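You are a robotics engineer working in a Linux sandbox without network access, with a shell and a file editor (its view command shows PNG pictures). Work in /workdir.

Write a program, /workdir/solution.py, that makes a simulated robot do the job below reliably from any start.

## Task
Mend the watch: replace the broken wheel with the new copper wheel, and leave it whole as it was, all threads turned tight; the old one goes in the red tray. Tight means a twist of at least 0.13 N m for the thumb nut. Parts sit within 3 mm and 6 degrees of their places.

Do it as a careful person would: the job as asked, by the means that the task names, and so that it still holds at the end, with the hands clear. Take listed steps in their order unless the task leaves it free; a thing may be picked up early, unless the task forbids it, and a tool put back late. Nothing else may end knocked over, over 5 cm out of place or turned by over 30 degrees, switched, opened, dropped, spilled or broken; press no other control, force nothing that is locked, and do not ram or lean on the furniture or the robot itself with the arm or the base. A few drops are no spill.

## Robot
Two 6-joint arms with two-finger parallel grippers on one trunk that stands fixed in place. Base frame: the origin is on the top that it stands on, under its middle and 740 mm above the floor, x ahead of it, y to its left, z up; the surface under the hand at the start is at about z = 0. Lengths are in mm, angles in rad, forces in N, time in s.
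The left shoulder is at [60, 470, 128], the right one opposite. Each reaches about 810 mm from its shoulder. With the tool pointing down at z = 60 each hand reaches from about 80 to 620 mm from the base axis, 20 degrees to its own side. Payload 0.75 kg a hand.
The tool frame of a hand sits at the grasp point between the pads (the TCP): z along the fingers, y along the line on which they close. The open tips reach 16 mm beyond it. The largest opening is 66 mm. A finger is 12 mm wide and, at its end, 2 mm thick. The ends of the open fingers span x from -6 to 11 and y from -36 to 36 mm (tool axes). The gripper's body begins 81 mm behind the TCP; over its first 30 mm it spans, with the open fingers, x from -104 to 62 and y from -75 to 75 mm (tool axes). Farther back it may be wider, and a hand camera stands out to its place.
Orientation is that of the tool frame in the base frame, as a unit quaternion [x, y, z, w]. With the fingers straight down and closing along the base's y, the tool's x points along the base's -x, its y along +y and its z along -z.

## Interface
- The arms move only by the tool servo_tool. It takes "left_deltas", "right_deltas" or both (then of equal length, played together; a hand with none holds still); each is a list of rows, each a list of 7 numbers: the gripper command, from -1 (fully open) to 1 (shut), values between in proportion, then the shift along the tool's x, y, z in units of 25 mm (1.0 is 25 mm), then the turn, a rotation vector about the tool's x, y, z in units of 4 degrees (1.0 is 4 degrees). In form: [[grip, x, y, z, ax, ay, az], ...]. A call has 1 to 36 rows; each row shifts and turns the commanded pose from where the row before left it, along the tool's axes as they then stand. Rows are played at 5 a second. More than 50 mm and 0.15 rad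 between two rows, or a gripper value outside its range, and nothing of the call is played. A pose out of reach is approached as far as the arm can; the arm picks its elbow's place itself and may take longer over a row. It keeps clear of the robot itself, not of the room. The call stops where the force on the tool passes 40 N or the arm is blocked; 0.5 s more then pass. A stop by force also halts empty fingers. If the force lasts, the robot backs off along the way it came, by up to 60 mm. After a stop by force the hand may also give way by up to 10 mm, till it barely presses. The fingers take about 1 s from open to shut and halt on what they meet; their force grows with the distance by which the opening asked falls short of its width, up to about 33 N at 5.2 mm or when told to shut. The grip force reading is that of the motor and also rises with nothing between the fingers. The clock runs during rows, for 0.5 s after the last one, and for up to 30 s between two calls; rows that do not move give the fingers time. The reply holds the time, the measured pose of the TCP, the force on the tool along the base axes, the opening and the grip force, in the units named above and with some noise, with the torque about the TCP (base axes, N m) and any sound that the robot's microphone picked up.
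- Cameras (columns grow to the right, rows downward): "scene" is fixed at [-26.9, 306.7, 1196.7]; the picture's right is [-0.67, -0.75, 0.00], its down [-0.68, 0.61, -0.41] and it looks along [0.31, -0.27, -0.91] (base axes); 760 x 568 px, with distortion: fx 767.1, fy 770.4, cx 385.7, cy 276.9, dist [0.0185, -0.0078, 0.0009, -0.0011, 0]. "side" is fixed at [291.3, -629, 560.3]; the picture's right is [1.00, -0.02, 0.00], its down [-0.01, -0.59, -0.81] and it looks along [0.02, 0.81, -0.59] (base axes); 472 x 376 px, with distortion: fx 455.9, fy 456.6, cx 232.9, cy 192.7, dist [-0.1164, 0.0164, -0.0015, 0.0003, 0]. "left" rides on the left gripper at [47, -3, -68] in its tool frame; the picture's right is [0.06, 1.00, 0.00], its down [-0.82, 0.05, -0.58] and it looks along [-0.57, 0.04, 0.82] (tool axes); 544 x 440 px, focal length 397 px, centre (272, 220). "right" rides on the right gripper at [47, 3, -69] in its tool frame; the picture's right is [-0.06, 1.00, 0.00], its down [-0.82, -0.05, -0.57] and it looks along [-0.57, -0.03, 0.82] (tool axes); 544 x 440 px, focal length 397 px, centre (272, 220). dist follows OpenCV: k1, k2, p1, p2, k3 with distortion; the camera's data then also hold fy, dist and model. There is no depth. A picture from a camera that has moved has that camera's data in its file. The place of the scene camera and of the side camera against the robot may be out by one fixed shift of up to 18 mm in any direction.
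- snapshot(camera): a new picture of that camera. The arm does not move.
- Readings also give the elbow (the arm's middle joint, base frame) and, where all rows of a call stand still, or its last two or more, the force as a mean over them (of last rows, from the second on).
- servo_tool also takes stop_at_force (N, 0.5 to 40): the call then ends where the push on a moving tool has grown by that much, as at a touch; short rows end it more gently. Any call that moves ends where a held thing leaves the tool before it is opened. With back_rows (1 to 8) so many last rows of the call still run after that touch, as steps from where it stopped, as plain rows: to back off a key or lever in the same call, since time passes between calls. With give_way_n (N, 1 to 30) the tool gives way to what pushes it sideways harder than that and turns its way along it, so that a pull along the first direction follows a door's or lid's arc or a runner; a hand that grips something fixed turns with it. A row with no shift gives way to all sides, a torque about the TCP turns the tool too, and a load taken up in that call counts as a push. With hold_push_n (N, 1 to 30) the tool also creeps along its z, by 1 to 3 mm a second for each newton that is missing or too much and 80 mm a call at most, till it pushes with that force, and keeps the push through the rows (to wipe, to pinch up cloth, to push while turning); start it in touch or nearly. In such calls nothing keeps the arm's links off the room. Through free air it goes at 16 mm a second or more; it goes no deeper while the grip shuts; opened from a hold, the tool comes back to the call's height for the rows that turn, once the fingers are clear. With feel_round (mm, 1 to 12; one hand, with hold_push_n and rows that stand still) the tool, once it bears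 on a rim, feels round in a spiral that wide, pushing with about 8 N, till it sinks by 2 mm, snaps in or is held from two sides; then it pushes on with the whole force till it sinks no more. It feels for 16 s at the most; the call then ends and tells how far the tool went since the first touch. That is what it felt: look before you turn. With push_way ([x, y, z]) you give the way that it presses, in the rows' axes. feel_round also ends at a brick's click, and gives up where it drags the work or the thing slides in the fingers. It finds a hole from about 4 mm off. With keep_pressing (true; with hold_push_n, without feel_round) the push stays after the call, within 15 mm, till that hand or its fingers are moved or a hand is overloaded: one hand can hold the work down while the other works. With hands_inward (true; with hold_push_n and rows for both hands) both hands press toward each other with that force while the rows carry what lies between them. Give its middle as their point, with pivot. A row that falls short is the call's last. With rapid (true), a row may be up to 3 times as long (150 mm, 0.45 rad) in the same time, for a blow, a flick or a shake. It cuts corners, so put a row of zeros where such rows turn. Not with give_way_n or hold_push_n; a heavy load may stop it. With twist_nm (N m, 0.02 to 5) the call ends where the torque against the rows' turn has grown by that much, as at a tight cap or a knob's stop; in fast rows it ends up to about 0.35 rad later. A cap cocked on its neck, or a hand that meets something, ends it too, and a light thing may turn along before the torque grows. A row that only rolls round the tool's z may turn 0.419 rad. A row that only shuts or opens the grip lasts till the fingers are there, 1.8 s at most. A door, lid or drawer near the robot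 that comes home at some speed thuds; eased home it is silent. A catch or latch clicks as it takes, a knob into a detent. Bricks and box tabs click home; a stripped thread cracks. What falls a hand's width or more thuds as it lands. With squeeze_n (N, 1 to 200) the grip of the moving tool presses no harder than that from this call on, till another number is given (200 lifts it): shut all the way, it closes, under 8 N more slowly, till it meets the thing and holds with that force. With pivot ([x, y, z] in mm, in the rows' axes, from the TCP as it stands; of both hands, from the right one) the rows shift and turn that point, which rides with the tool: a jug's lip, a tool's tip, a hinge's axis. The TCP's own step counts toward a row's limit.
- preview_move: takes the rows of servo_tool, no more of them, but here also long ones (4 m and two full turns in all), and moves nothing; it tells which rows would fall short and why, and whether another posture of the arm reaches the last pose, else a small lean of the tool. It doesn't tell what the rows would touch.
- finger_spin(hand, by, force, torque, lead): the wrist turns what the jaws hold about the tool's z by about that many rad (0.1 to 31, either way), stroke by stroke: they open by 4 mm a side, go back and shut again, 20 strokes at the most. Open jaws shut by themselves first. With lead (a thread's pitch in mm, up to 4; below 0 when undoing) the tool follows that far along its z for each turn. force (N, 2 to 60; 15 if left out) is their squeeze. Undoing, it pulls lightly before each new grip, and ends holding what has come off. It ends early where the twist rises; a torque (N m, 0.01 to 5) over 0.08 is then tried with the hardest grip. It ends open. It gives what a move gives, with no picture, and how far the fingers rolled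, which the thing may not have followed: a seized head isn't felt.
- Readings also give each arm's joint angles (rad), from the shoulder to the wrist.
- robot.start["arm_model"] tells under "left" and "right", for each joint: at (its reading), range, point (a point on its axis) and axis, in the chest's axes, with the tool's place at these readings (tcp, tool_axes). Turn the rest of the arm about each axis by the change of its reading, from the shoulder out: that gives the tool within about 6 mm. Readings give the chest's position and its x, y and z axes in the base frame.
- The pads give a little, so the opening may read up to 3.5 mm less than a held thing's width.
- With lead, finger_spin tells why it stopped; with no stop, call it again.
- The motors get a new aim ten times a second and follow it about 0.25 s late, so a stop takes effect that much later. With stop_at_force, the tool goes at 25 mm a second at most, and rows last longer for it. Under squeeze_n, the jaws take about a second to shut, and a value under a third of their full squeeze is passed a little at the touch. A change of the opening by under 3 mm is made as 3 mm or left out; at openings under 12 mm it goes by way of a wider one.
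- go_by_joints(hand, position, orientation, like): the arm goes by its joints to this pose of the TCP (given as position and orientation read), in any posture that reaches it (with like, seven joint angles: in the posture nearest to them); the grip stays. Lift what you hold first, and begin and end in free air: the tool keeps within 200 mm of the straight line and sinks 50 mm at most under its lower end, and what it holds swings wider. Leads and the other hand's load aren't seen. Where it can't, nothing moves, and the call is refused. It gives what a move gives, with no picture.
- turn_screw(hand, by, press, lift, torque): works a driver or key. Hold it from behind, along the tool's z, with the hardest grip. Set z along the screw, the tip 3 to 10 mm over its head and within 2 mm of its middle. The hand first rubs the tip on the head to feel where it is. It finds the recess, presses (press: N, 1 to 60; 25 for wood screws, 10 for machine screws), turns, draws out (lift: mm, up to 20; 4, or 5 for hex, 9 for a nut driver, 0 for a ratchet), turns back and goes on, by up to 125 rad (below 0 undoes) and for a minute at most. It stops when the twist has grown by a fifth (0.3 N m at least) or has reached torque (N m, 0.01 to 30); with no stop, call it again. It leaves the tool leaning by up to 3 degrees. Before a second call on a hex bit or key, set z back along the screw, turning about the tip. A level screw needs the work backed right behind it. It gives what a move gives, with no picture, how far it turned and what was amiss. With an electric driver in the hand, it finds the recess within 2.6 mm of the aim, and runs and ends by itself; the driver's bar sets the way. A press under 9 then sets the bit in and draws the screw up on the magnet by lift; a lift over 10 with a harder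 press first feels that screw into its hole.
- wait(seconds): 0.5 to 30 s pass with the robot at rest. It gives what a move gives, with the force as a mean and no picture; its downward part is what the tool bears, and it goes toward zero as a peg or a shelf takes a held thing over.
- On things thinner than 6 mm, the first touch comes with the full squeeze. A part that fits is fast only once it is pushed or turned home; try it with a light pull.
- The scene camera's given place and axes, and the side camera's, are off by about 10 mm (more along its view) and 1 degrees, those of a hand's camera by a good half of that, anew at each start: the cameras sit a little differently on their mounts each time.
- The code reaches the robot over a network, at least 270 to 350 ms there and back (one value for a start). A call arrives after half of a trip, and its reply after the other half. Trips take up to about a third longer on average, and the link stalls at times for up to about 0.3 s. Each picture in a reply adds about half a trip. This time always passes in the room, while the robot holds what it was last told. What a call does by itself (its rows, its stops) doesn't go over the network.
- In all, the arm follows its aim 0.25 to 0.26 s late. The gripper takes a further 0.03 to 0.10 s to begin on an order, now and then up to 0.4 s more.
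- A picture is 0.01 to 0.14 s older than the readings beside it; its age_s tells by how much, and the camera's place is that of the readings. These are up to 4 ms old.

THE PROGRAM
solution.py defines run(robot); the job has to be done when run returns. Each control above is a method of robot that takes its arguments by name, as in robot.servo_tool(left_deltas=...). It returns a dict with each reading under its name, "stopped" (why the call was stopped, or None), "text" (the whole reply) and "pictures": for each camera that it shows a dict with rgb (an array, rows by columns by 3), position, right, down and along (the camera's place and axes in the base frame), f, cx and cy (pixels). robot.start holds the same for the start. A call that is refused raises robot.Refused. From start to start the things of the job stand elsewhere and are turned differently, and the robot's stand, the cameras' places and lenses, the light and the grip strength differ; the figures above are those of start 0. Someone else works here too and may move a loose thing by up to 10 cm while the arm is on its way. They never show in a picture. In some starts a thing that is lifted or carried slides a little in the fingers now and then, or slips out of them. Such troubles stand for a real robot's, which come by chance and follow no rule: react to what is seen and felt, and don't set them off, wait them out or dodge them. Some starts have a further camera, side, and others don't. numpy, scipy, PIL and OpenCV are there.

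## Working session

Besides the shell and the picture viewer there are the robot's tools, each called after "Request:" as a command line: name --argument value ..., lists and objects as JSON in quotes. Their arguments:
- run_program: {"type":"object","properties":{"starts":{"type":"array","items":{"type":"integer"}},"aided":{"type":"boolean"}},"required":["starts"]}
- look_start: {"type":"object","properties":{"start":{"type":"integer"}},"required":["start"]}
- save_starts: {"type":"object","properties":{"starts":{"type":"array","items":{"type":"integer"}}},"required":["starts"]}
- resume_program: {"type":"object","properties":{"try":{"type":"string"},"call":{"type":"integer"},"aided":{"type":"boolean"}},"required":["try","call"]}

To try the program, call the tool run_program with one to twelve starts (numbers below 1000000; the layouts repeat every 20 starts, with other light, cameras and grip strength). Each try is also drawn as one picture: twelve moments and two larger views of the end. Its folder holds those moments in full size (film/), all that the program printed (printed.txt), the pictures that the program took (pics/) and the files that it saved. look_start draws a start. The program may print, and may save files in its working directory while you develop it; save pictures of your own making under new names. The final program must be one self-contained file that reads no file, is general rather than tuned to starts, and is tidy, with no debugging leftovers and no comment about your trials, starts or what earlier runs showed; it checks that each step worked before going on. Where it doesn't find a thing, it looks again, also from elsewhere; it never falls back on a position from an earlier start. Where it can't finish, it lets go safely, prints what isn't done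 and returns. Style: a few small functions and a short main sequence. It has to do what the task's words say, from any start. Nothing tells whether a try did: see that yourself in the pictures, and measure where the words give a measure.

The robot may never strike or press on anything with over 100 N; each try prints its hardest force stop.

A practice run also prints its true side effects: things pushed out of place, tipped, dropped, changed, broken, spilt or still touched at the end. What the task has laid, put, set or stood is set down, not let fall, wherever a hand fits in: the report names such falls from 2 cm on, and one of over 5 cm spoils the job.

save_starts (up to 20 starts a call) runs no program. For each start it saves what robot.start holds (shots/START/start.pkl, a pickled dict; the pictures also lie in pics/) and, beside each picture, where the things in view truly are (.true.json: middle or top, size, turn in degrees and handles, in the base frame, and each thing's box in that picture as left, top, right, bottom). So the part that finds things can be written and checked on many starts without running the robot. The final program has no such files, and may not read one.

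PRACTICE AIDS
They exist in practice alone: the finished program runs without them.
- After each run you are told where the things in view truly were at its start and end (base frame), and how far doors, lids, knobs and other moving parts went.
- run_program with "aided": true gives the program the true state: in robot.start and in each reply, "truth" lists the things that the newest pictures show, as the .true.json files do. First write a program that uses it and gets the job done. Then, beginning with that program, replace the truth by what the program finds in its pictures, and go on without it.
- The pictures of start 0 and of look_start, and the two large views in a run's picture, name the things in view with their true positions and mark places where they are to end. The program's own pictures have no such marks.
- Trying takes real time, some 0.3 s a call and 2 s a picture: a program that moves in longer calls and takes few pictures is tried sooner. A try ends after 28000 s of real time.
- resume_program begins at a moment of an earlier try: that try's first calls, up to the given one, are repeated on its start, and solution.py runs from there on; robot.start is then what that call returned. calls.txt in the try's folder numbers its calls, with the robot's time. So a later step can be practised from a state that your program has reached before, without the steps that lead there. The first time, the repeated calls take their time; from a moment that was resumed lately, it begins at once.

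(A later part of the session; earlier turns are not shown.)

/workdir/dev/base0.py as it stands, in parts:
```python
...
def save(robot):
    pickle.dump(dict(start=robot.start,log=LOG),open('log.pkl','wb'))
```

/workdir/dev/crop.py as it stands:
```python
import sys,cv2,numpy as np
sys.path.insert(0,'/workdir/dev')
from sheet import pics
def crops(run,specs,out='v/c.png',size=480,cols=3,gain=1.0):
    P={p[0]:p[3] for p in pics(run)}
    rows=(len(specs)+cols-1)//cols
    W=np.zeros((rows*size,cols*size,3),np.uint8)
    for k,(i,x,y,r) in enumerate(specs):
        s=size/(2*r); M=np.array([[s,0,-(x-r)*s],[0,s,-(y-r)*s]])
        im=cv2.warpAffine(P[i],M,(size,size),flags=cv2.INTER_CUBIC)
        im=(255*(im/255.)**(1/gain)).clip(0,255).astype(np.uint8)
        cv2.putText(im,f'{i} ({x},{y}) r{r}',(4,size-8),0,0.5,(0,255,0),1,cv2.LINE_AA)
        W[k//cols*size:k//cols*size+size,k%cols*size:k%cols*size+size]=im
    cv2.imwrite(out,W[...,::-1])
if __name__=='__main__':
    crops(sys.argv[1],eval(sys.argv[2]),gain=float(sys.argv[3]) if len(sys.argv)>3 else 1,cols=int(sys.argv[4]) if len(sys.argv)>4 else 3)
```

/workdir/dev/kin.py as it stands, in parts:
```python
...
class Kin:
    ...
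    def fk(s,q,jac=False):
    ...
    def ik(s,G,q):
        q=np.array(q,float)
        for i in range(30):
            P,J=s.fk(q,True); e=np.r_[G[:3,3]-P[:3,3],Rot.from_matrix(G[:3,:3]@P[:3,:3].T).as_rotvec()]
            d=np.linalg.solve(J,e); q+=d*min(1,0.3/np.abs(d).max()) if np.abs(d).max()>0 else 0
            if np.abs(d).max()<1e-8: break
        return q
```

View /workdir/v/s.png

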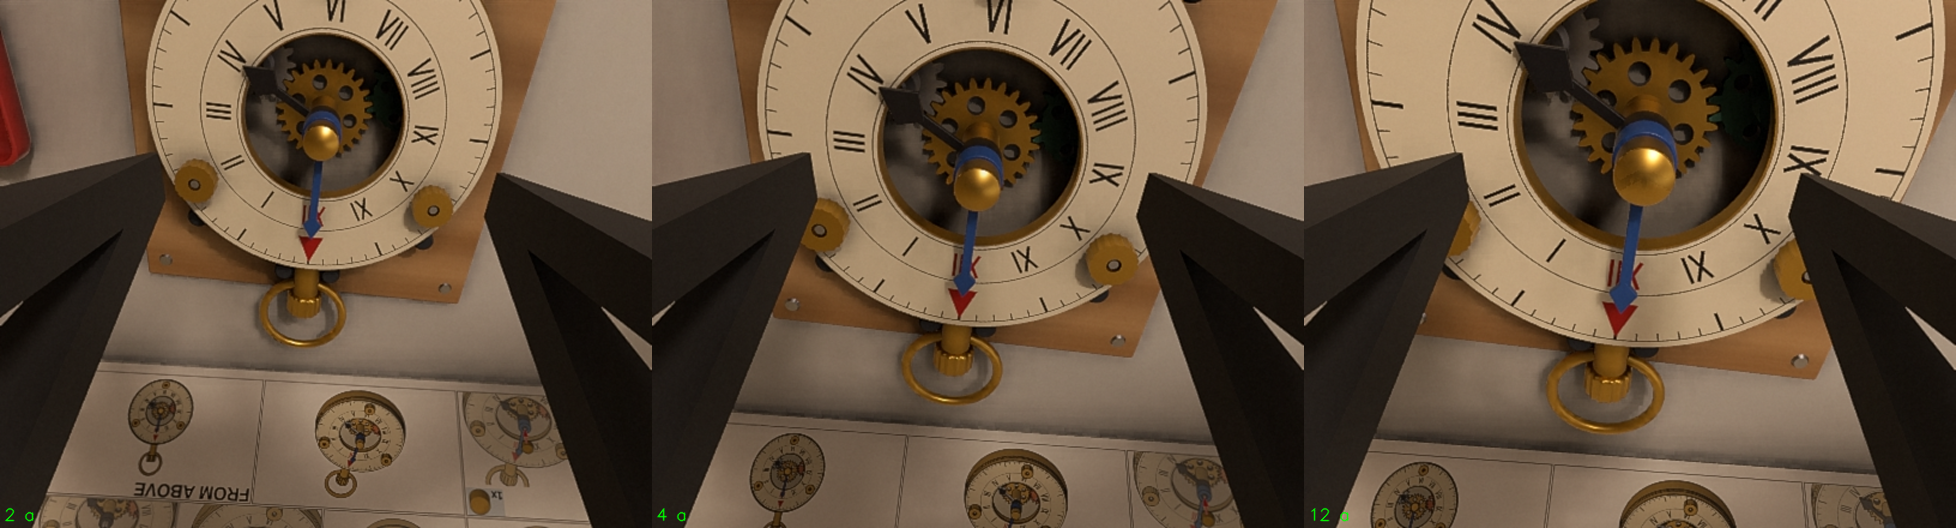

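```bash
cd /workdir; cat > dev/v0.py <<'EOF'
import numpy as np, cv2, pickle
from scipy.spatial.transform import Rotation as Rot
from scipy.ndimage import gaussian_filter1d
np.set_printoptions(linewidth=200,suppress=True,precision=2)
def T(R=np.eye(3),p=(0,0,0)):
    M=np.eye(4); M[:3,:3]=R; M[:3,3]=p; return M
def campose(p):
    return T(Rot.from_matrix(np.array([p['right'],p['down'],p['along']]).T).as_matrix(),p['position'])
F,CX,CY=397.,271.5,219.5
def proj(C,P):
    q=(np.asarray(P,float)-C[:3,3])@C[:3,:3]
    return np.stack([F*q[...,0]/q[...,2]+CX,F*q[...,1]/q[...,2]+CY],-1)
def back(C,uv,z):
    uv=np.asarray(uv,float); d=np.stack([(uv[...,0]-CX)/F,(uv[...,1]-CY)/F,np.ones(uv.shape[:-1])],-1)@C[:3,:3].T
    return C[:3,3]+d*((z-C[2,3])/d[...,2])[...,None]
def rect(img,C,z,c=(0,0),half=100,res=4):
    n=int(2*half*res); a=(np.arange(n)+.5)/res-half
    X,Y=np.meshgrid(c[0]+a,c[1]-a)
    uv=proj(C,np.stack([X,Y,0*X+z],-1)).astype(np.float32)
    return cv2.remap(img,uv[...,0],uv[...,1],cv2.INTER_CUBIC)
def circle(c,r,z,n=90,a0=0):
    a=a0+np.arange(n)*2*np.pi/n; o=np.stack([np.cos(a),np.sin(a),0*a],-1)
    return np.array([c[0],c[1],z])+r*o, np.stack([-o[:,1],o[:,0],0*a],-1), o
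def measure(L,C,P,D,O,kind,reach,mask=None):
    p=proj(C,P); t=proj(C,P+.1*D)-p; n=np.stack([t[:,1],-t[:,0]],-1); n/=np.linalg.norm(n,axis=1)[:,None]
    n*=np.sign(((proj(C,P+.1*O)-p)*n).sum(1))[:,None]
    s=np.arange(-reach-3,reach+3.01,.5)
    uv=(p[:,None]+s[None,:,None]*n[:,None]).astype(np.float32)
    prof=cv2.remap(L,uv[...,0],uv[...,1],cv2.INTER_LINEAR,borderMode=cv2.BORDER_REPLICATE)
    if kind=='line': r=gaussian_filter1d(prof.mean(-1),2,axis=1,order=2)*4
    elif kind=='fall': r=-gaussian_filter1d(prof.mean(-1),2,axis=1,order=1)*2
    elif kind=='rise': r=gaussian_filter1d(prof.mean(-1),2,axis=1,order=1)*2
    else: r=np.linalg.norm(gaussian_filter1d(prof,2,axis=1,order=1),axis=-1)*2/1.7
    r=r[:,5:-5]; s=s[5:-5]
    pk=(r[:,1:-1]>=r[:,:-2])&(r[:,1:-1]>r[:,2:])
    sc=np.where(pk,np.minimum(r[:,1:-1],.15)*np.exp(-.5*(s[1:-1]/reach)**2),0)
    k=sc.argmax(1)+1; i=np.arange(len(k))
    a,b,c=r[i,k-1],r[i,k],r[i,k+1]
    off=s[k]+.25*(a-c)/np.minimum(a-2*b+c,-1e-9)
    ok=(sc.max(1)>.015)&(p[:,0]>3)&(p[:,0]<540)&(p[:,1]>3)&(p[:,1]<436)
    if mask is not None:
        ok&=~mask[p[:,1].clip(0,439).astype(int),p[:,0].clip(0,543).astype(int)]
    return P[ok],(p+off[:,None]*n)[ok],n[ok]
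def step(C,x,pivot):
    R=Rot.from_rotvec(x[3:]).as_matrix(); return T(R,pivot-R@pivot+x[:3])@C
def fit(L,C,model,reaches,mask=None,prior=(20,20,20,.1,.1,.1)):
    x=np.zeros(6); C0=C; piv=np.array([0,0,40.])
    for reach in reaches:
        M=[measure(L,C,*m,reach,mask) for m in model]
        P,uv,n=[np.concatenate(a) for a in zip(*M)]
        res=lambda x:((proj(step(C0,x,piv),P)-uv)*n).sum(1)
        for it in range(5):
            r=res(x); J=np.array([(res(x+np.eye(6)[k]*1e-4)-r)/1e-4 for k in range(6)]).T
            w=1/(1+(r/max(.4,reach/(2+2*it)))**2)
            W=np.diag(1/np.array(prior)**2)
            x=x-np.linalg.solve(J.T@(J*w[:,None])+W,J.T@(w*r)+W@x)
        C=step(C0,x,piv)
    r=res(x)
    return C,(np.abs(r)<1).sum(),np.median(np.abs(r)),(P,uv,n)
def logim(rgb): return cv2.GaussianBlur(np.log(rgb.astype(np.float32)+12),(0,0),.6)
def load(run):
    d=pickle.load(open(f'/workdir/runs/{run}/log.pkl','rb')); out={}; last=d['start']
    for i,e in enumerate(d['log']):
        if 'time' in e['r']: last=e['r']
        for c,p in e['r'].get('pictures',{}).items():
            if c in('left','right'): out[i]=dict(p=p,side=c,r=last,tag=e['tag'])
    return d,out
def fmask(rgb):
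    g=cv2.GaussianBlur(rgb,(0,0),2).astype(float); m=((g.max(-1)<75)&(g.max(-1)-g.min(-1)<22)).astype(np.uint8)
    m=cv2.morphologyEx(m,cv2.MORPH_OPEN,np.ones((9,9),np.uint8)); m[:110]=0
    n,lab=cv2.connectedComponents(m); keep=set(lab[300:,0])|set(lab[300:,-1]); keep.discard(0)
    return cv2.dilate(np.isin(lab,list(keep)).astype(np.uint8),np.ones((9,9),np.uint8))>0
def draw(rgb,C,model,s=2):
    im=cv2.resize(rgb,None,fx=s,fy=s,interpolation=cv2.INTER_CUBIC)
    for m in model:
        for u in proj(C,m[0]):
            if np.abs(u).max()<2000: cv2.circle(im,tuple(((u+.5)*s*16-8).astype(int)),12,(0,255,0),-1,cv2.LINE_AA,4)
    return im
EOF
cat > dev/t1.py <<'EOF'
import sys; sys.path.insert(0,'/workdir/dev')
from v0 import *
d,P=load('003_start0')
W=T(p=(318,60,0))
out=[]
for i in (2,4,12):
    p=P[i]['p']; C=np.linalg.inv(W)@campose(p); L=logim(p['rgb']); m=fmask(p['rgb'])
    model=[(*circle((0,0),85.5,40,180),'fall'),(*circle((0,0),40,40,90),'rise')]
    a=draw(p['rgb'],C,model,1)
    C2,n,e,_=fit(L,C,model,(30,30,20,10,5,3,2),m,(20,20,20,.1,.1,.01))
    print(i,n,e,C2[:3,3]-C[:3,3],np.degrees(Rot.from_matrix(C2[:3,:3]@C[:3,:3].T).as_rotvec()))
    out.append(np.vstack([a,draw(p['rgb'],C2,model,1)]))
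cv2.imwrite('v/s.png',np.hstack(out)[...,::-1])
EOF
python3 dev/t1.py
```

```text
2 201 0.19221358165264898 [0.36 4.76 5.25] [-1.72  2.78  0.  ]
4 178 0.21356876087020993 [0.69 4.84 6.21] [-1.79  2.83 -0.  ]
12 141 0.13268417327712617 [1.65 3.22 6.95] [-1.74  3.02 -0.  ]
```

View /workdir/v/s.png

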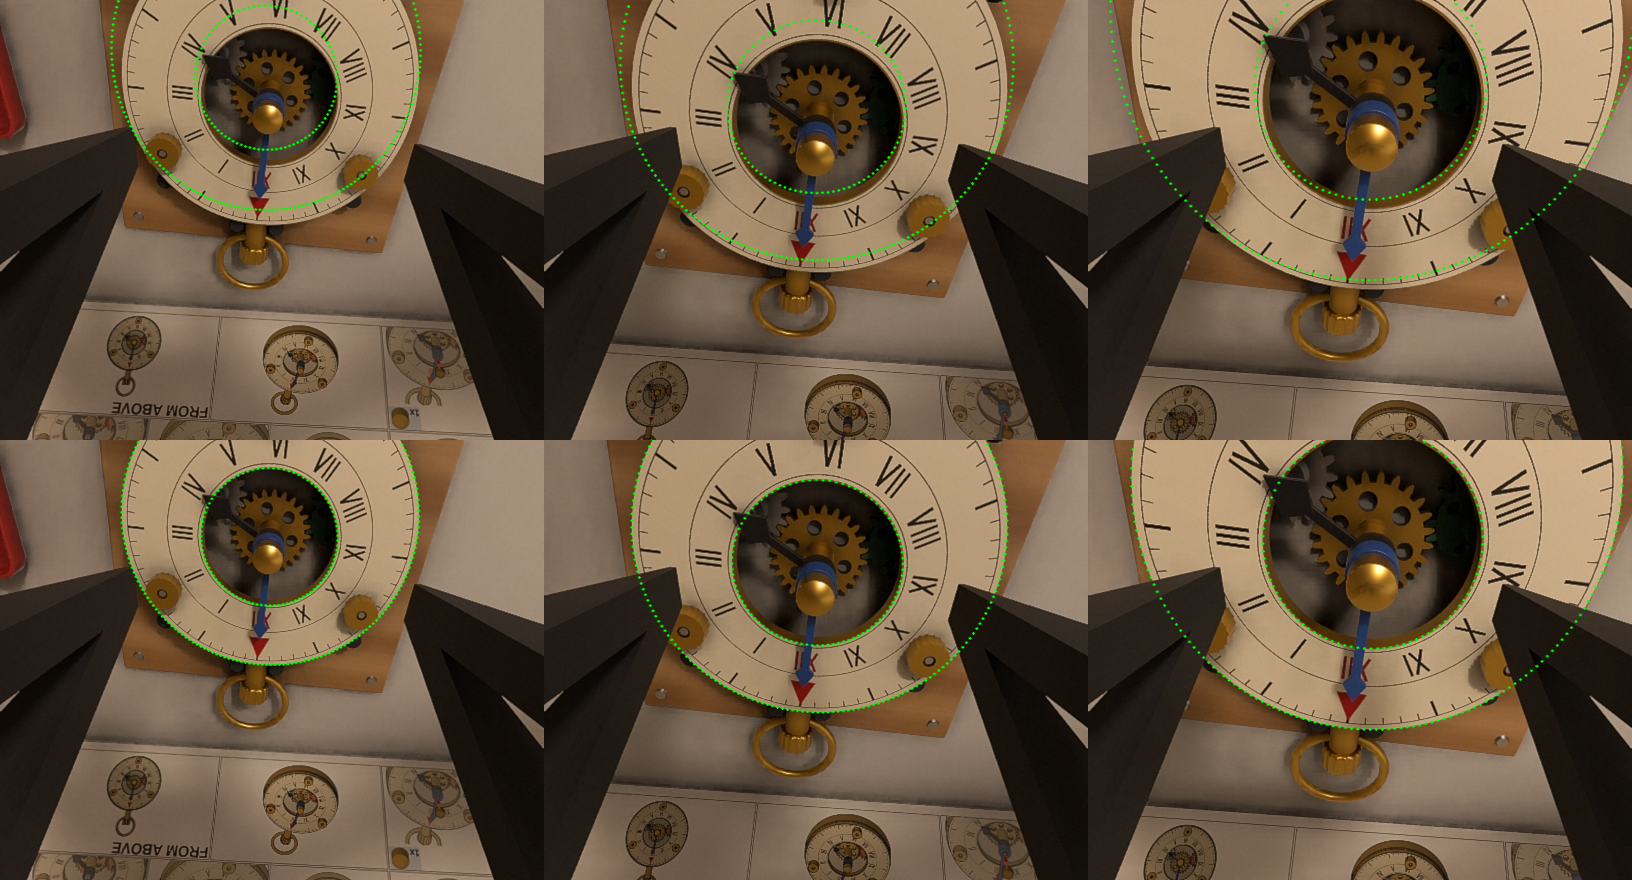

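```bash
cd /workdir; cat > dev/t1.py <<'EOF'
import sys; sys.path.insert(0,'/workdir/dev')
from v0 import *
from scipy.signal import find_peaks
d,P=load('003_start0')
W=T(p=(318,60,0))
out=[]
for i in (2,4,12,82,86,90):
    p=P[i]['p']; C=np.linalg.inv(W)@campose(p); L=logim(p['rgb']); m=fmask(p['rgb'])
    model=[(*circle((0,0),85.5,40,180),'fall'),(*circle((0,0),40,40,90),'rise')]
    C2,n,e,_=fit(L,C,model,(30,30,20,10,5,3,2),m,(20,20,20,.1,.1,.01))
    print(i,n,e,C2[:3,3]-C[:3,3],np.degrees(Rot.from_matrix(C2[:3,:3]@C[:3,:3].T).as_rotvec()))
    r=np.arange(35,92,.1); a=np.radians(np.arange(0,360,.25))
    X=np.stack([r[:,None]*np.cos(a),r[:,None]*np.sin(a),40+0*r[:,None]*a],-1)
    uv=proj(C2,X).astype(np.float32); g=p['rgb'].astype(np.float32).mean(-1); g[m]=np.nan
    pol=cv2.remap(g,uv[...,0],uv[...,1],cv2.INTER_LINEAR,borderValue=np.nan)
    prof=np.nanmedian(pol,1); k,_=find_peaks(-prof,prominence=10); print('   rings',r[k])
    pa=np.nanmean(pol[(r>76)&(r<79)],0); pa=np.nan_to_num(pa,nan=150); k,_=find_peaks(-pa,prominence=50,width=(1,10)); print('   ticks',np.degrees(a[k]))
    if i in(4,86): out.append(rect(p['rgb'],C2,40,half=95,res=5))
cv2.imwrite('v/s.png',np.hstack(out)[...,::-1])
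EOF
python3 dev/t1.py 2>&1 | grep -v -i warn
```

```text
  pa=np.nanmean(pol[(r>76)&(r<79)],0); pa=np.nan_to_num(pa,nan=150); k,_=find_peaks(-pa,prominence=50,width=(1,10)); print('   ticks',np.degrees(a[k]))
2 201 0.19221358165264898 [0.36 4.76 5.25] [-1.72  2.78  0.  ]
   rings [41.9 59.7 82.3 86.3]
   ticks [ 27.5   87.5  117.5  237.25 267.25 327.25 357.25]
4 178 0.21356876087020993 [0.69 4.84 6.21] [-1.79  2.83 -0.  ]
   rings [41.9 59.7 82.4 86.2]
   ticks [ 26.75  56.5  116.75 236.5  266.75 326.75 356.75]
12 141 0.13268417327712617 [1.65 3.22 6.95] [-1.74  3.02 -0.  ]
   rings [41.8 59.7 82.4 86. ]
   ticks [ 26.25  79.75  86.25 116.25 266.5  280.75 326.5  356.25]
82 120 0.08989360510859382 [-1.52  1.67  2.89] [-2.4   2.61  0.  ]
   rings [41.9 59.6 82.4 86.3]
   ticks [ 26.25 177.25 236.25 266.25 356.5 ]
86 110 0.19457485374930245 [1.65 4.78 7.25] [-1.73  3.15  0.  ]
   rings [41.8 59.7 82.4]
   ticks [ 26.5   86.25 124.25 146.25 357.25]
90 102 0.24129443760921865 [-5.69  5.41  6.7 ] [-1.94  1.69  0.  ]
   rings [42.7 60.3 82.6 87.5]
   ticks [ 27.5   44.    87.25 117.   146.75 172.75 206.25]
```

View /workdir/v/s.png

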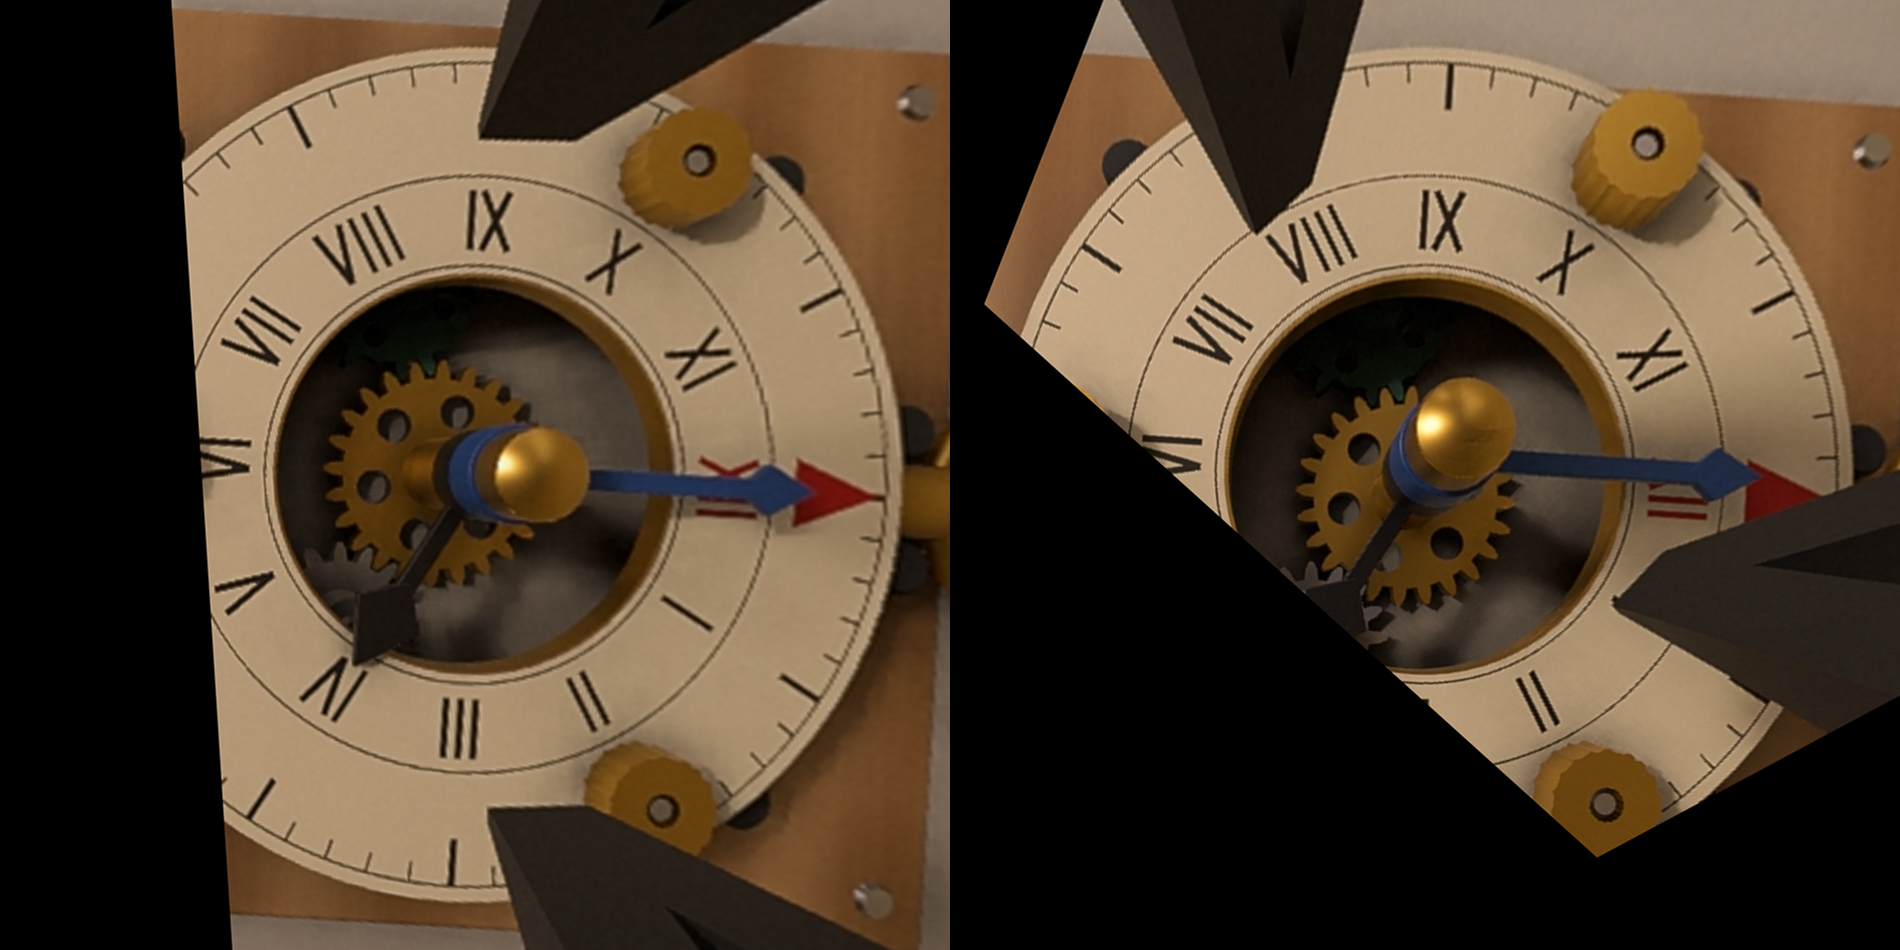

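```bash
cd /workdir; cat >> dev/v0.py <<'EOF'
def segs(A,B,n):
    A=np.atleast_2d(A).astype(float);B=np.atleast_2d(B).astype(float); t=(np.arange(n)+.5)/n
    P=(A[:,None]+t[None,:,None]*(B-A)[:,None]).reshape(-1,3); D=np.repeat(B-A,n,0); D/=np.linalg.norm(D,axis=1)[:,None]
    return P,D,np.cross(D,[0,0,1.])
def ticks(step,r0,r1,n):
    a=np.radians(np.arange(0,360,step)); o=np.stack([np.cos(a),np.sin(a),0*a],-1)
    return segs(o*r0+[0,0,40],o*r1+[0,0,40],n)
COARSE=[(*circle((0,0),86,40,180),'fall'),(*circle((0,0),40,40,90),'rise')]
BIG=[(*ticks(30,74,78.5,5),'line')]
FINE=[(*circle((0,0),r,40,n,.026),'line') for r,n in((42,90),(60,150),(83,120))]+BIG+[(*ticks(6,79.8,81.5,2),'line')]
def dialpose(p,C):
    L=logim(p['rgb']); m=fmask(p['rgb'])
    C,n,e,_=fit(L,C,COARSE,(30,30,20,10,5),m,(20,20,20,.1,.1,.01))
    C,n,e,_=fit(L,C,COARSE+BIG,(20,20,10,5),m,(20,20,20,.1,.1,.1))
    return fit(L,C,FINE,(3,2,1.5),m)
EOF
cat > dev/t2.py <<'EOF'
import sys; sys.path.insert(0,'/workdir/dev')
from v0 import *
W=T(p=(318,60,0))
res={}
for run in ('002_start0','003_start0','003_start7'):
  d,P=load(run)
  E=np.eye(4)
  for i in P:
    if P[i]['tag']=='leaf': continue
    p=P[i]['p']; C=np.linalg.inv(W)@campose(p)
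    tcp=np.array(P[i]['r'][P[i]['side']+'_position'])-[318,60,0]
    C2,n,e,_=dialpose(p,E@C)
    D=C2@np.linalg.inv(C)
    if n>150: E=D; res[run,i]=C2
    print(run,i,P[i]['tag'],n,'%.2f'%e,'cam',C2[:3,3]-C[:3,3],'tcp',D[:3,:3]@tcp+D[:3,3]-tcp,'rot',np.degrees(Rot.from_matrix(D[:3,:3]).as_rotvec()))
pickle.dump(res,open('dev/poses.pkl','wb'))
out=[]
d,P=load('003_start0')
for i,z in((2,8),(4,50)): out.append(rect(P[i]['p']['rgb'],res['003_start0',i],z,half=120,res=4))
cv2.imwrite('v/s.png',np.hstack(out)[...,::-1])
EOF
python3 dev/t2.py
```

```text
002_start0 2 a 334 0.13 cam [ -3.23   1.2  -14.21] tcp [  1.18   4.22 -11.06] rot [-1.1  -3.67  5.05]
002_start0 4 a 297 0.11 cam [ -1.04   1.19 -12.82] tcp [ 3.82  5.2  -9.43] rot [-1.43 -3.94  6.71]
002_start0 6 a 212 0.09 cam [ -1.18   1.57 -12.77] tcp [ 3.61  5.65 -9.21] rot [-1.73 -4.13  7.05]
002_start0 8 g 205 0.11 cam [ -1.33   1.3  -12.52] tcp [ 3.45  5.38 -9.01] rot [-1.67 -4.09  7.04]
002_start0 10 g 186 0.09 cam [ -0.99   1.39 -12.64] tcp [ 3.78  5.46 -9.13] rot [-1.72 -4.07  7.05]
002_start0 12 g 164 0.10 cam [ -0.93   1.36 -12.61] tcp [ 3.84  5.43 -9.1 ] rot [-1.72 -4.05  7.05]
002_start0 14 g 161 0.10 cam [ -1.4    1.6  -12.43] tcp [ 3.38  5.66 -8.93] rot [-1.73 -4.07  7.1 ]
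002_start0 16 g 202 0.09 cam [ -1.07   1.41 -12.31] tcp [ 3.71  5.44 -8.86] rot [-1.75 -3.99  7.09]
002_start0 54 a 418 0.12 cam [  2.83   6.16 -10.15] tcp [ 2.89  7.51 -9.34] rot [-1.38 -3.92  6.63]
002_start0 56 a 430 0.11 cam [ 0.71 12.69 -7.11] tcp [ 0.6   8.4  -9.54] rot [-1.51 -3.7   6.59]
002_start0 59 a 189 0.08 cam [ -7.56   3.46 -12.39] tcp [ 1.82  4.14 -9.25] rot [-1.96 -3.87  6.68]
002_start0 62 a 294 0.11 cam [ -6.2    2.65 -15.35] tcp [ -1.12   4.97 -13.3 ] rot [-0.48 -3.68  5.33]
003_start0 2 a 407 0.12 cam [0.28 1.18 6.71] tcp [-3.23  1.25  4.42] rot [-1.72  2.77  2.71]
003_start0 4 a 373 0.12 cam [0.71 0.36 7.27] tcp [-2.87  0.95  4.92] rot [-1.72  2.83  3.33]
003_start0 12 a 305 0.10 cam [0.88 0.16 7.43] tcp [-2.56  0.87  5.18] rot [-1.81  2.69  3.61]
003_start0 82 yaw 253 0.09 cam [-4.06  2.38  3.47] tcp [-4.26 -0.56  5.5 ] rot [-2.66  2.7   3.66]
003_start0 84 yaw 260 0.11 cam [-1.81  0.03  5.57] tcp [-2.91 -0.38  5.2 ] rot [-2.19  2.51  3.67]
003_start0 86 yaw 270 0.10 cam [3.48 1.97 7.78] tcp [-2.54  1.92  5.27] rot [-1.58  3.05  3.7 ]
003_start0 88 yaw 256 0.10 cam [3.56 5.25 6.51] tcp [-3.72  2.66  5.42] rot [-1.82  3.55  3.73]
003_start0 90 yaw 278 0.10 cam [2.53 7.18 5.11] tcp [-4.33  2.86  5.43] rot [-2.13  3.67  3.72]
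003_start0 94 side 98 0.82 cam [-33.75   6.04 -26.66] tcp [-25.59   5.67 -10.31] rot [-9.93 -7.29  4.79]
003_start0 96 side 56 0.69 cam [  6.66   1.76 -10.36] tcp [-1.54 -1.66 -2.23] rot [-6.39  2.19 -5.52]
003_start7 2 a 394 0.13 cam [4.21 6.91 9.27] tcp [-0.09  7.71  6.46] rot [ 0.94  3.58 -0.42]
003_start7 4 a 372 0.12 cam [4.37 7.08 9.56] tcp [0.04 8.21 6.71] rot [0.9  3.61 0.05]
003_start7 12 a 309 0.12 cam [4.31 6.84 9.89] tcp [-0.02  7.99  7.04] rot [0.77 3.6  0.28]
003_start7 82 yaw 317 0.12 cam [ 7.28 11.65  8.16] tcp [ 3.09 13.04  7.14] rot [1.15 3.68 0.31]
003_start7 84 yaw 296 0.12 cam [ 4.88  9.72 10.14] tcp [ 0.4  10.99  7.46] rot [0.9  3.82 0.3 ]
003_start7 86 yaw 273 0.09 cam [6.1  4.38 8.09] tcp [1.74 5.5  6.81] rot [0.8  3.47 0.35]
003_start7 88 yaw 255 0.13 cam [9.13 4.02 6.11] tcp [4.89 4.88 7.01] rot [0.77 3.38 0.38]
003_start7 90 yaw 290 0.10 cam [10.82  5.21  4.72] tcp [6.73 5.98 6.82] rot [0.81 3.33 0.36]
003_start7 94 side 301 0.14 cam [4.31 8.89 4.36] tcp [3.29 8.39 5.19] rot [-1.31  2.67 -0.02]
003_start7 96 side 268 0.12 cam [ 4.53 10.19  4.04] tcp [3.53 9.98 3.88] rot [-0.64  2.9   0.06]
```

View /workdir/v/s.png

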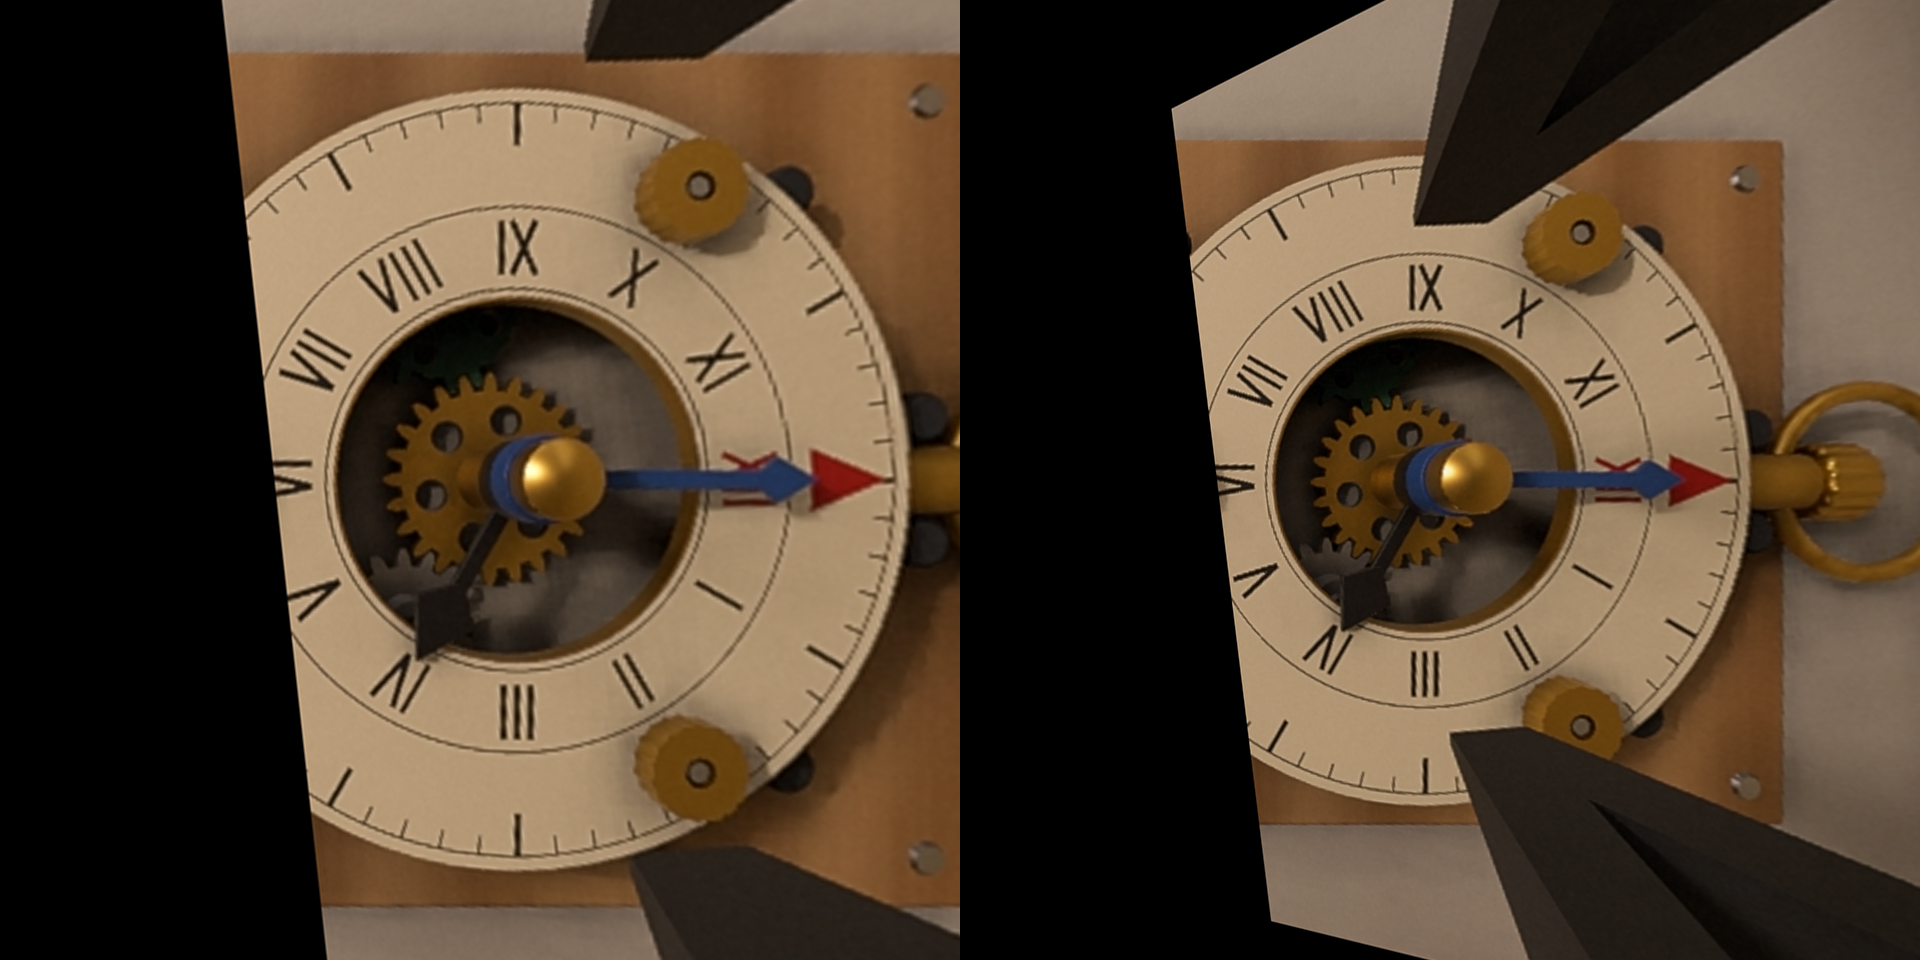

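```bash
cd /workdir; cat > dev/t3.py <<'EOF'
import sys; sys.path.insert(0,'/workdir/dev')
from v0 import *
from kin import Kin
from scipy.optimize import least_squares
res=pickle.load(open('dev/poses.pkl','rb'))
W=T(p=(318,60,0))
for run in ('002_start0','003_start0','003_start7'):
    d,P=load(run); side='right' if run[2]=='2' else 'left'
    K=Kin(d['start'],side)
    s=d['start']; X0=np.linalg.inv(K.M)@campose(s['pictures'][side])
    D=[]
    for i in P:
        if (run,i) not in res: continue
        q=np.array(P[i]['r'][side+'_joint angles'])[[0,1,3,4,5,6]]
        q2=K.ik(campose(P[i]['p'])@np.linalg.inv(X0),q)
        D.append((i,q2,W@res[run,i],q2-q))
    def err(x,q,C):
        M=K.fk(q+x[:6])@X0@T(Rot.from_rotvec(x[9:12]).as_matrix(),x[6:9])
        E=C@np.linalg.inv(M); tcp=K.fk(q+x[:6])[:3,3]
        return np.r_[E[:3,:3]@tcp+E[:3,3]-tcp,Rot.from_matrix(E[:3,:3]).as_rotvec()*150]
    sol=least_squares(lambda x:np.r_[np.concatenate([err(x,q,C) for _,q,C,_ in D])/.3,x[:6]/.1,x[6:9]/5,x[9:]/.02],np.zeros(12))
    x=sol.x; print(run,'dq deg',np.degrees(x[:6]),'mount',x[6:9],np.degrees(x[9:]))
    for i,q,C,dq in D: print('  ',i,err(x,q,C),dq*1000)
EOF
python3 dev/t3.py
```

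```text
002_start0 dq deg [ 1.77  1.31 -1.66 -4.21 -0.11 -5.17] mount [-0.92 -2.32  6.31] [-0.2   0.1  -0.13]
   2 [-0.01 -0.24 -0.92  0.57  0.   -0.24] [ -0.75 -21.53  44.95  -0.12 -23.21   1.39]
   4 [ 0.48 -0.12 -0.24  0.08  0.12  0.11] [ 0.22 -1.02  0.66 -0.15 -0.7  -0.03]
   6 [ 0.02 -0.02 -0.09 -0.14 -0.08  0.12] [ 0.24 -1.61  3.13 -0.16  0.22  1.39]
   8 [-0.11 -0.26  0.21 -0.06  0.02  0.06] [-0.01  0.23 -0.07 -0.26  0.57  0.96]
   10 [ 0.2  -0.21  0.05 -0.17  0.06  0.03] [ 0.26 -0.12  0.69  0.23 -1.36  1.56]
   12 [ 0.25 -0.24  0.04 -0.17  0.08  0.01] [ 0.23  0.31  1.09 -0.38  0.48  1.59]
   14 [-0.21  0.05  0.23 -0.17 -0.03  0.08] [-0.61  0.64  1.52  0.16 -0.98  0.83]
   16 [ 0.09 -0.16  0.3  -0.29  0.14  0.07] [ 0.05 -0.57  0.21 -0.83  0.61  1.68]
   54 [ 0.02 -0.04 -0.05  0.22  0.05  0.05] [ 0.95 -3.12  4.54  0.91  0.09 -1.21]
   56 [-0.12  0.3  -0.06 -0.08 -0.    0.03] [ -0.09 -11.25  18.98  -4.07  -7.55   1.09]
   59 [ 0.22  0.41  0.23 -0.43  0.06  0.08] [-0.55 -3.66  6.6  -0.63 -4.11 -0.76]
   62 [-0.66  0.87  0.44  0.31  0.08 -0.52] [ 0.62 -4.73  8.11 -0.4  -5.13 -0.86]
003_start0 dq deg [-1.26 -1.06  0.77  3.9   0.04  1.64] mount [-1.04  0.56  0.93] [-0.45  0.33  0.21]
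   2 [-0.04  0.01 -0.49  0.03 -0.13  0.15] [-0.61  1.61 -4.05 -1.25  2.2   0.31]
   4 [-0.01 -0.08 -0.04  0.01  0.01 -0.03] [-0.92  1.57 -1.36  0.65  0.63 -1.6 ]
   12 [-0.23  0.04 -0.05 -0.02 -0.07 -0.12] [ 0.16  2.14 -0.57 -0.28 -1.14 -0.97]
   82 [ 0.05 -0.01  0.15 -0.03  0.17 -0.15] [-1.61  3.13 -5.02 -4.01  0.79 -0.85]
   84 [ 0.19 -0.06 -0.06  0.1   0.12 -0.11] [-1.    1.28 -1.41 -2.52  0.8  -1.16]
   86 [ 0.06 -0.06  0.1   0.14 -0.11  0.04] [ 1.39  1.27 -0.53  1.86 -1.19 -0.18]
   88 [-0.08 -0.05  0.23 -0.03  0.09  0.1 ] [ 1.74  2.06 -3.19  1.08 -1.68  1.28]
   90 [ 0.07  0.18  0.16 -0.18 -0.02  0.12] [ 1.2   3.32 -6.27  0.03 -2.42  1.79]
003_start7 dq deg [-1.93  0.93 -1.06  2.41  2.95 -1.89] mount [-0.13  1.9  -9.42] [ 0.2  -0.23 -0.06]
   2 [-0.02 -0.19 -0.67  0.17 -0.34 -0.41] [ 0.25 -0.02  1.45  0.07 -1.24 -0.33]
   4 [-0.    0.37 -0.3   0.05 -0.23 -0.32] [ 0.72 -0.16  0.99 -0.17  0.44  0.79]
   12 [-0.03 -0.22  0.26 -0.02 -0.3  -0.27] [ 0.89 -1.16  1.81  0.97 -0.5   0.7 ]
   82 [-0.27  0.12  0.37 -0.1  -0.33 -0.27] [ 1.16 -0.67  2.74  0.42 -3.29  1.22]
   84 [-0.36 -0.25  0.5  -0.16 -0.12 -0.3 ] [-0.55 -0.38  1.51 -0.87 -1.16  0.61]
   86 [ 0.04  0.04  0.13  0.26 -0.15 -0.17] [-1.56 -1.21  1.05  1.43  0.15 -1.9 ]
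   88 [ 0.11  0.1   0.56 -0.09  0.13 -0.07] [-1.55 -4.33  5.66  1.56 -4.54 -1.61]
   90 [ 0.09  0.39  0.45 -0.32  0.16 -0.08] [-0.87 -4.    8.06  2.86 -4.15  0.16]
   94 [ 0.81 -0.34 -0.96  0.29  1.18  0.25] [ 2.   -4.98  3.95  1.73 -2.81 -0.67]
   96 [ 0.33 -0.04 -0.19  0.45  1.09  0.39] [-0.04 -3.06  3.91  3.41 -2.71 -2.85]
```

```bash
cd /workdir; python3 dev/crop.py runs/002_start0 "[(8,272,220,272),(10,272,220,272),(12,272,220,272),(2,110,190,60),(10,190,190,60),(14,272,200,60)]" 2.2
```

```text
(no output)
```

View /workdir/v/c.png

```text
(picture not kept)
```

```bash
cd /workdir; python3 -c "
from PIL import Image
import numpy as np
W=Image.new('RGB',(1500,1000))
for k,i in enumerate([0,1,2,3,4,5]):
    im=Image.open(f'shots/{i}/pics/000_side.png'); a=np.array(im)/255.
    im=Image.fromarray((a**.55*255).astype('uint8'))
    W.paste(im.crop((120,0,370,250)).resize((500,500),Image.LANCZOS),((k%3)*500,(k//3)*500))
W.save('v/b.png')
"
```

```text
(no output)
```

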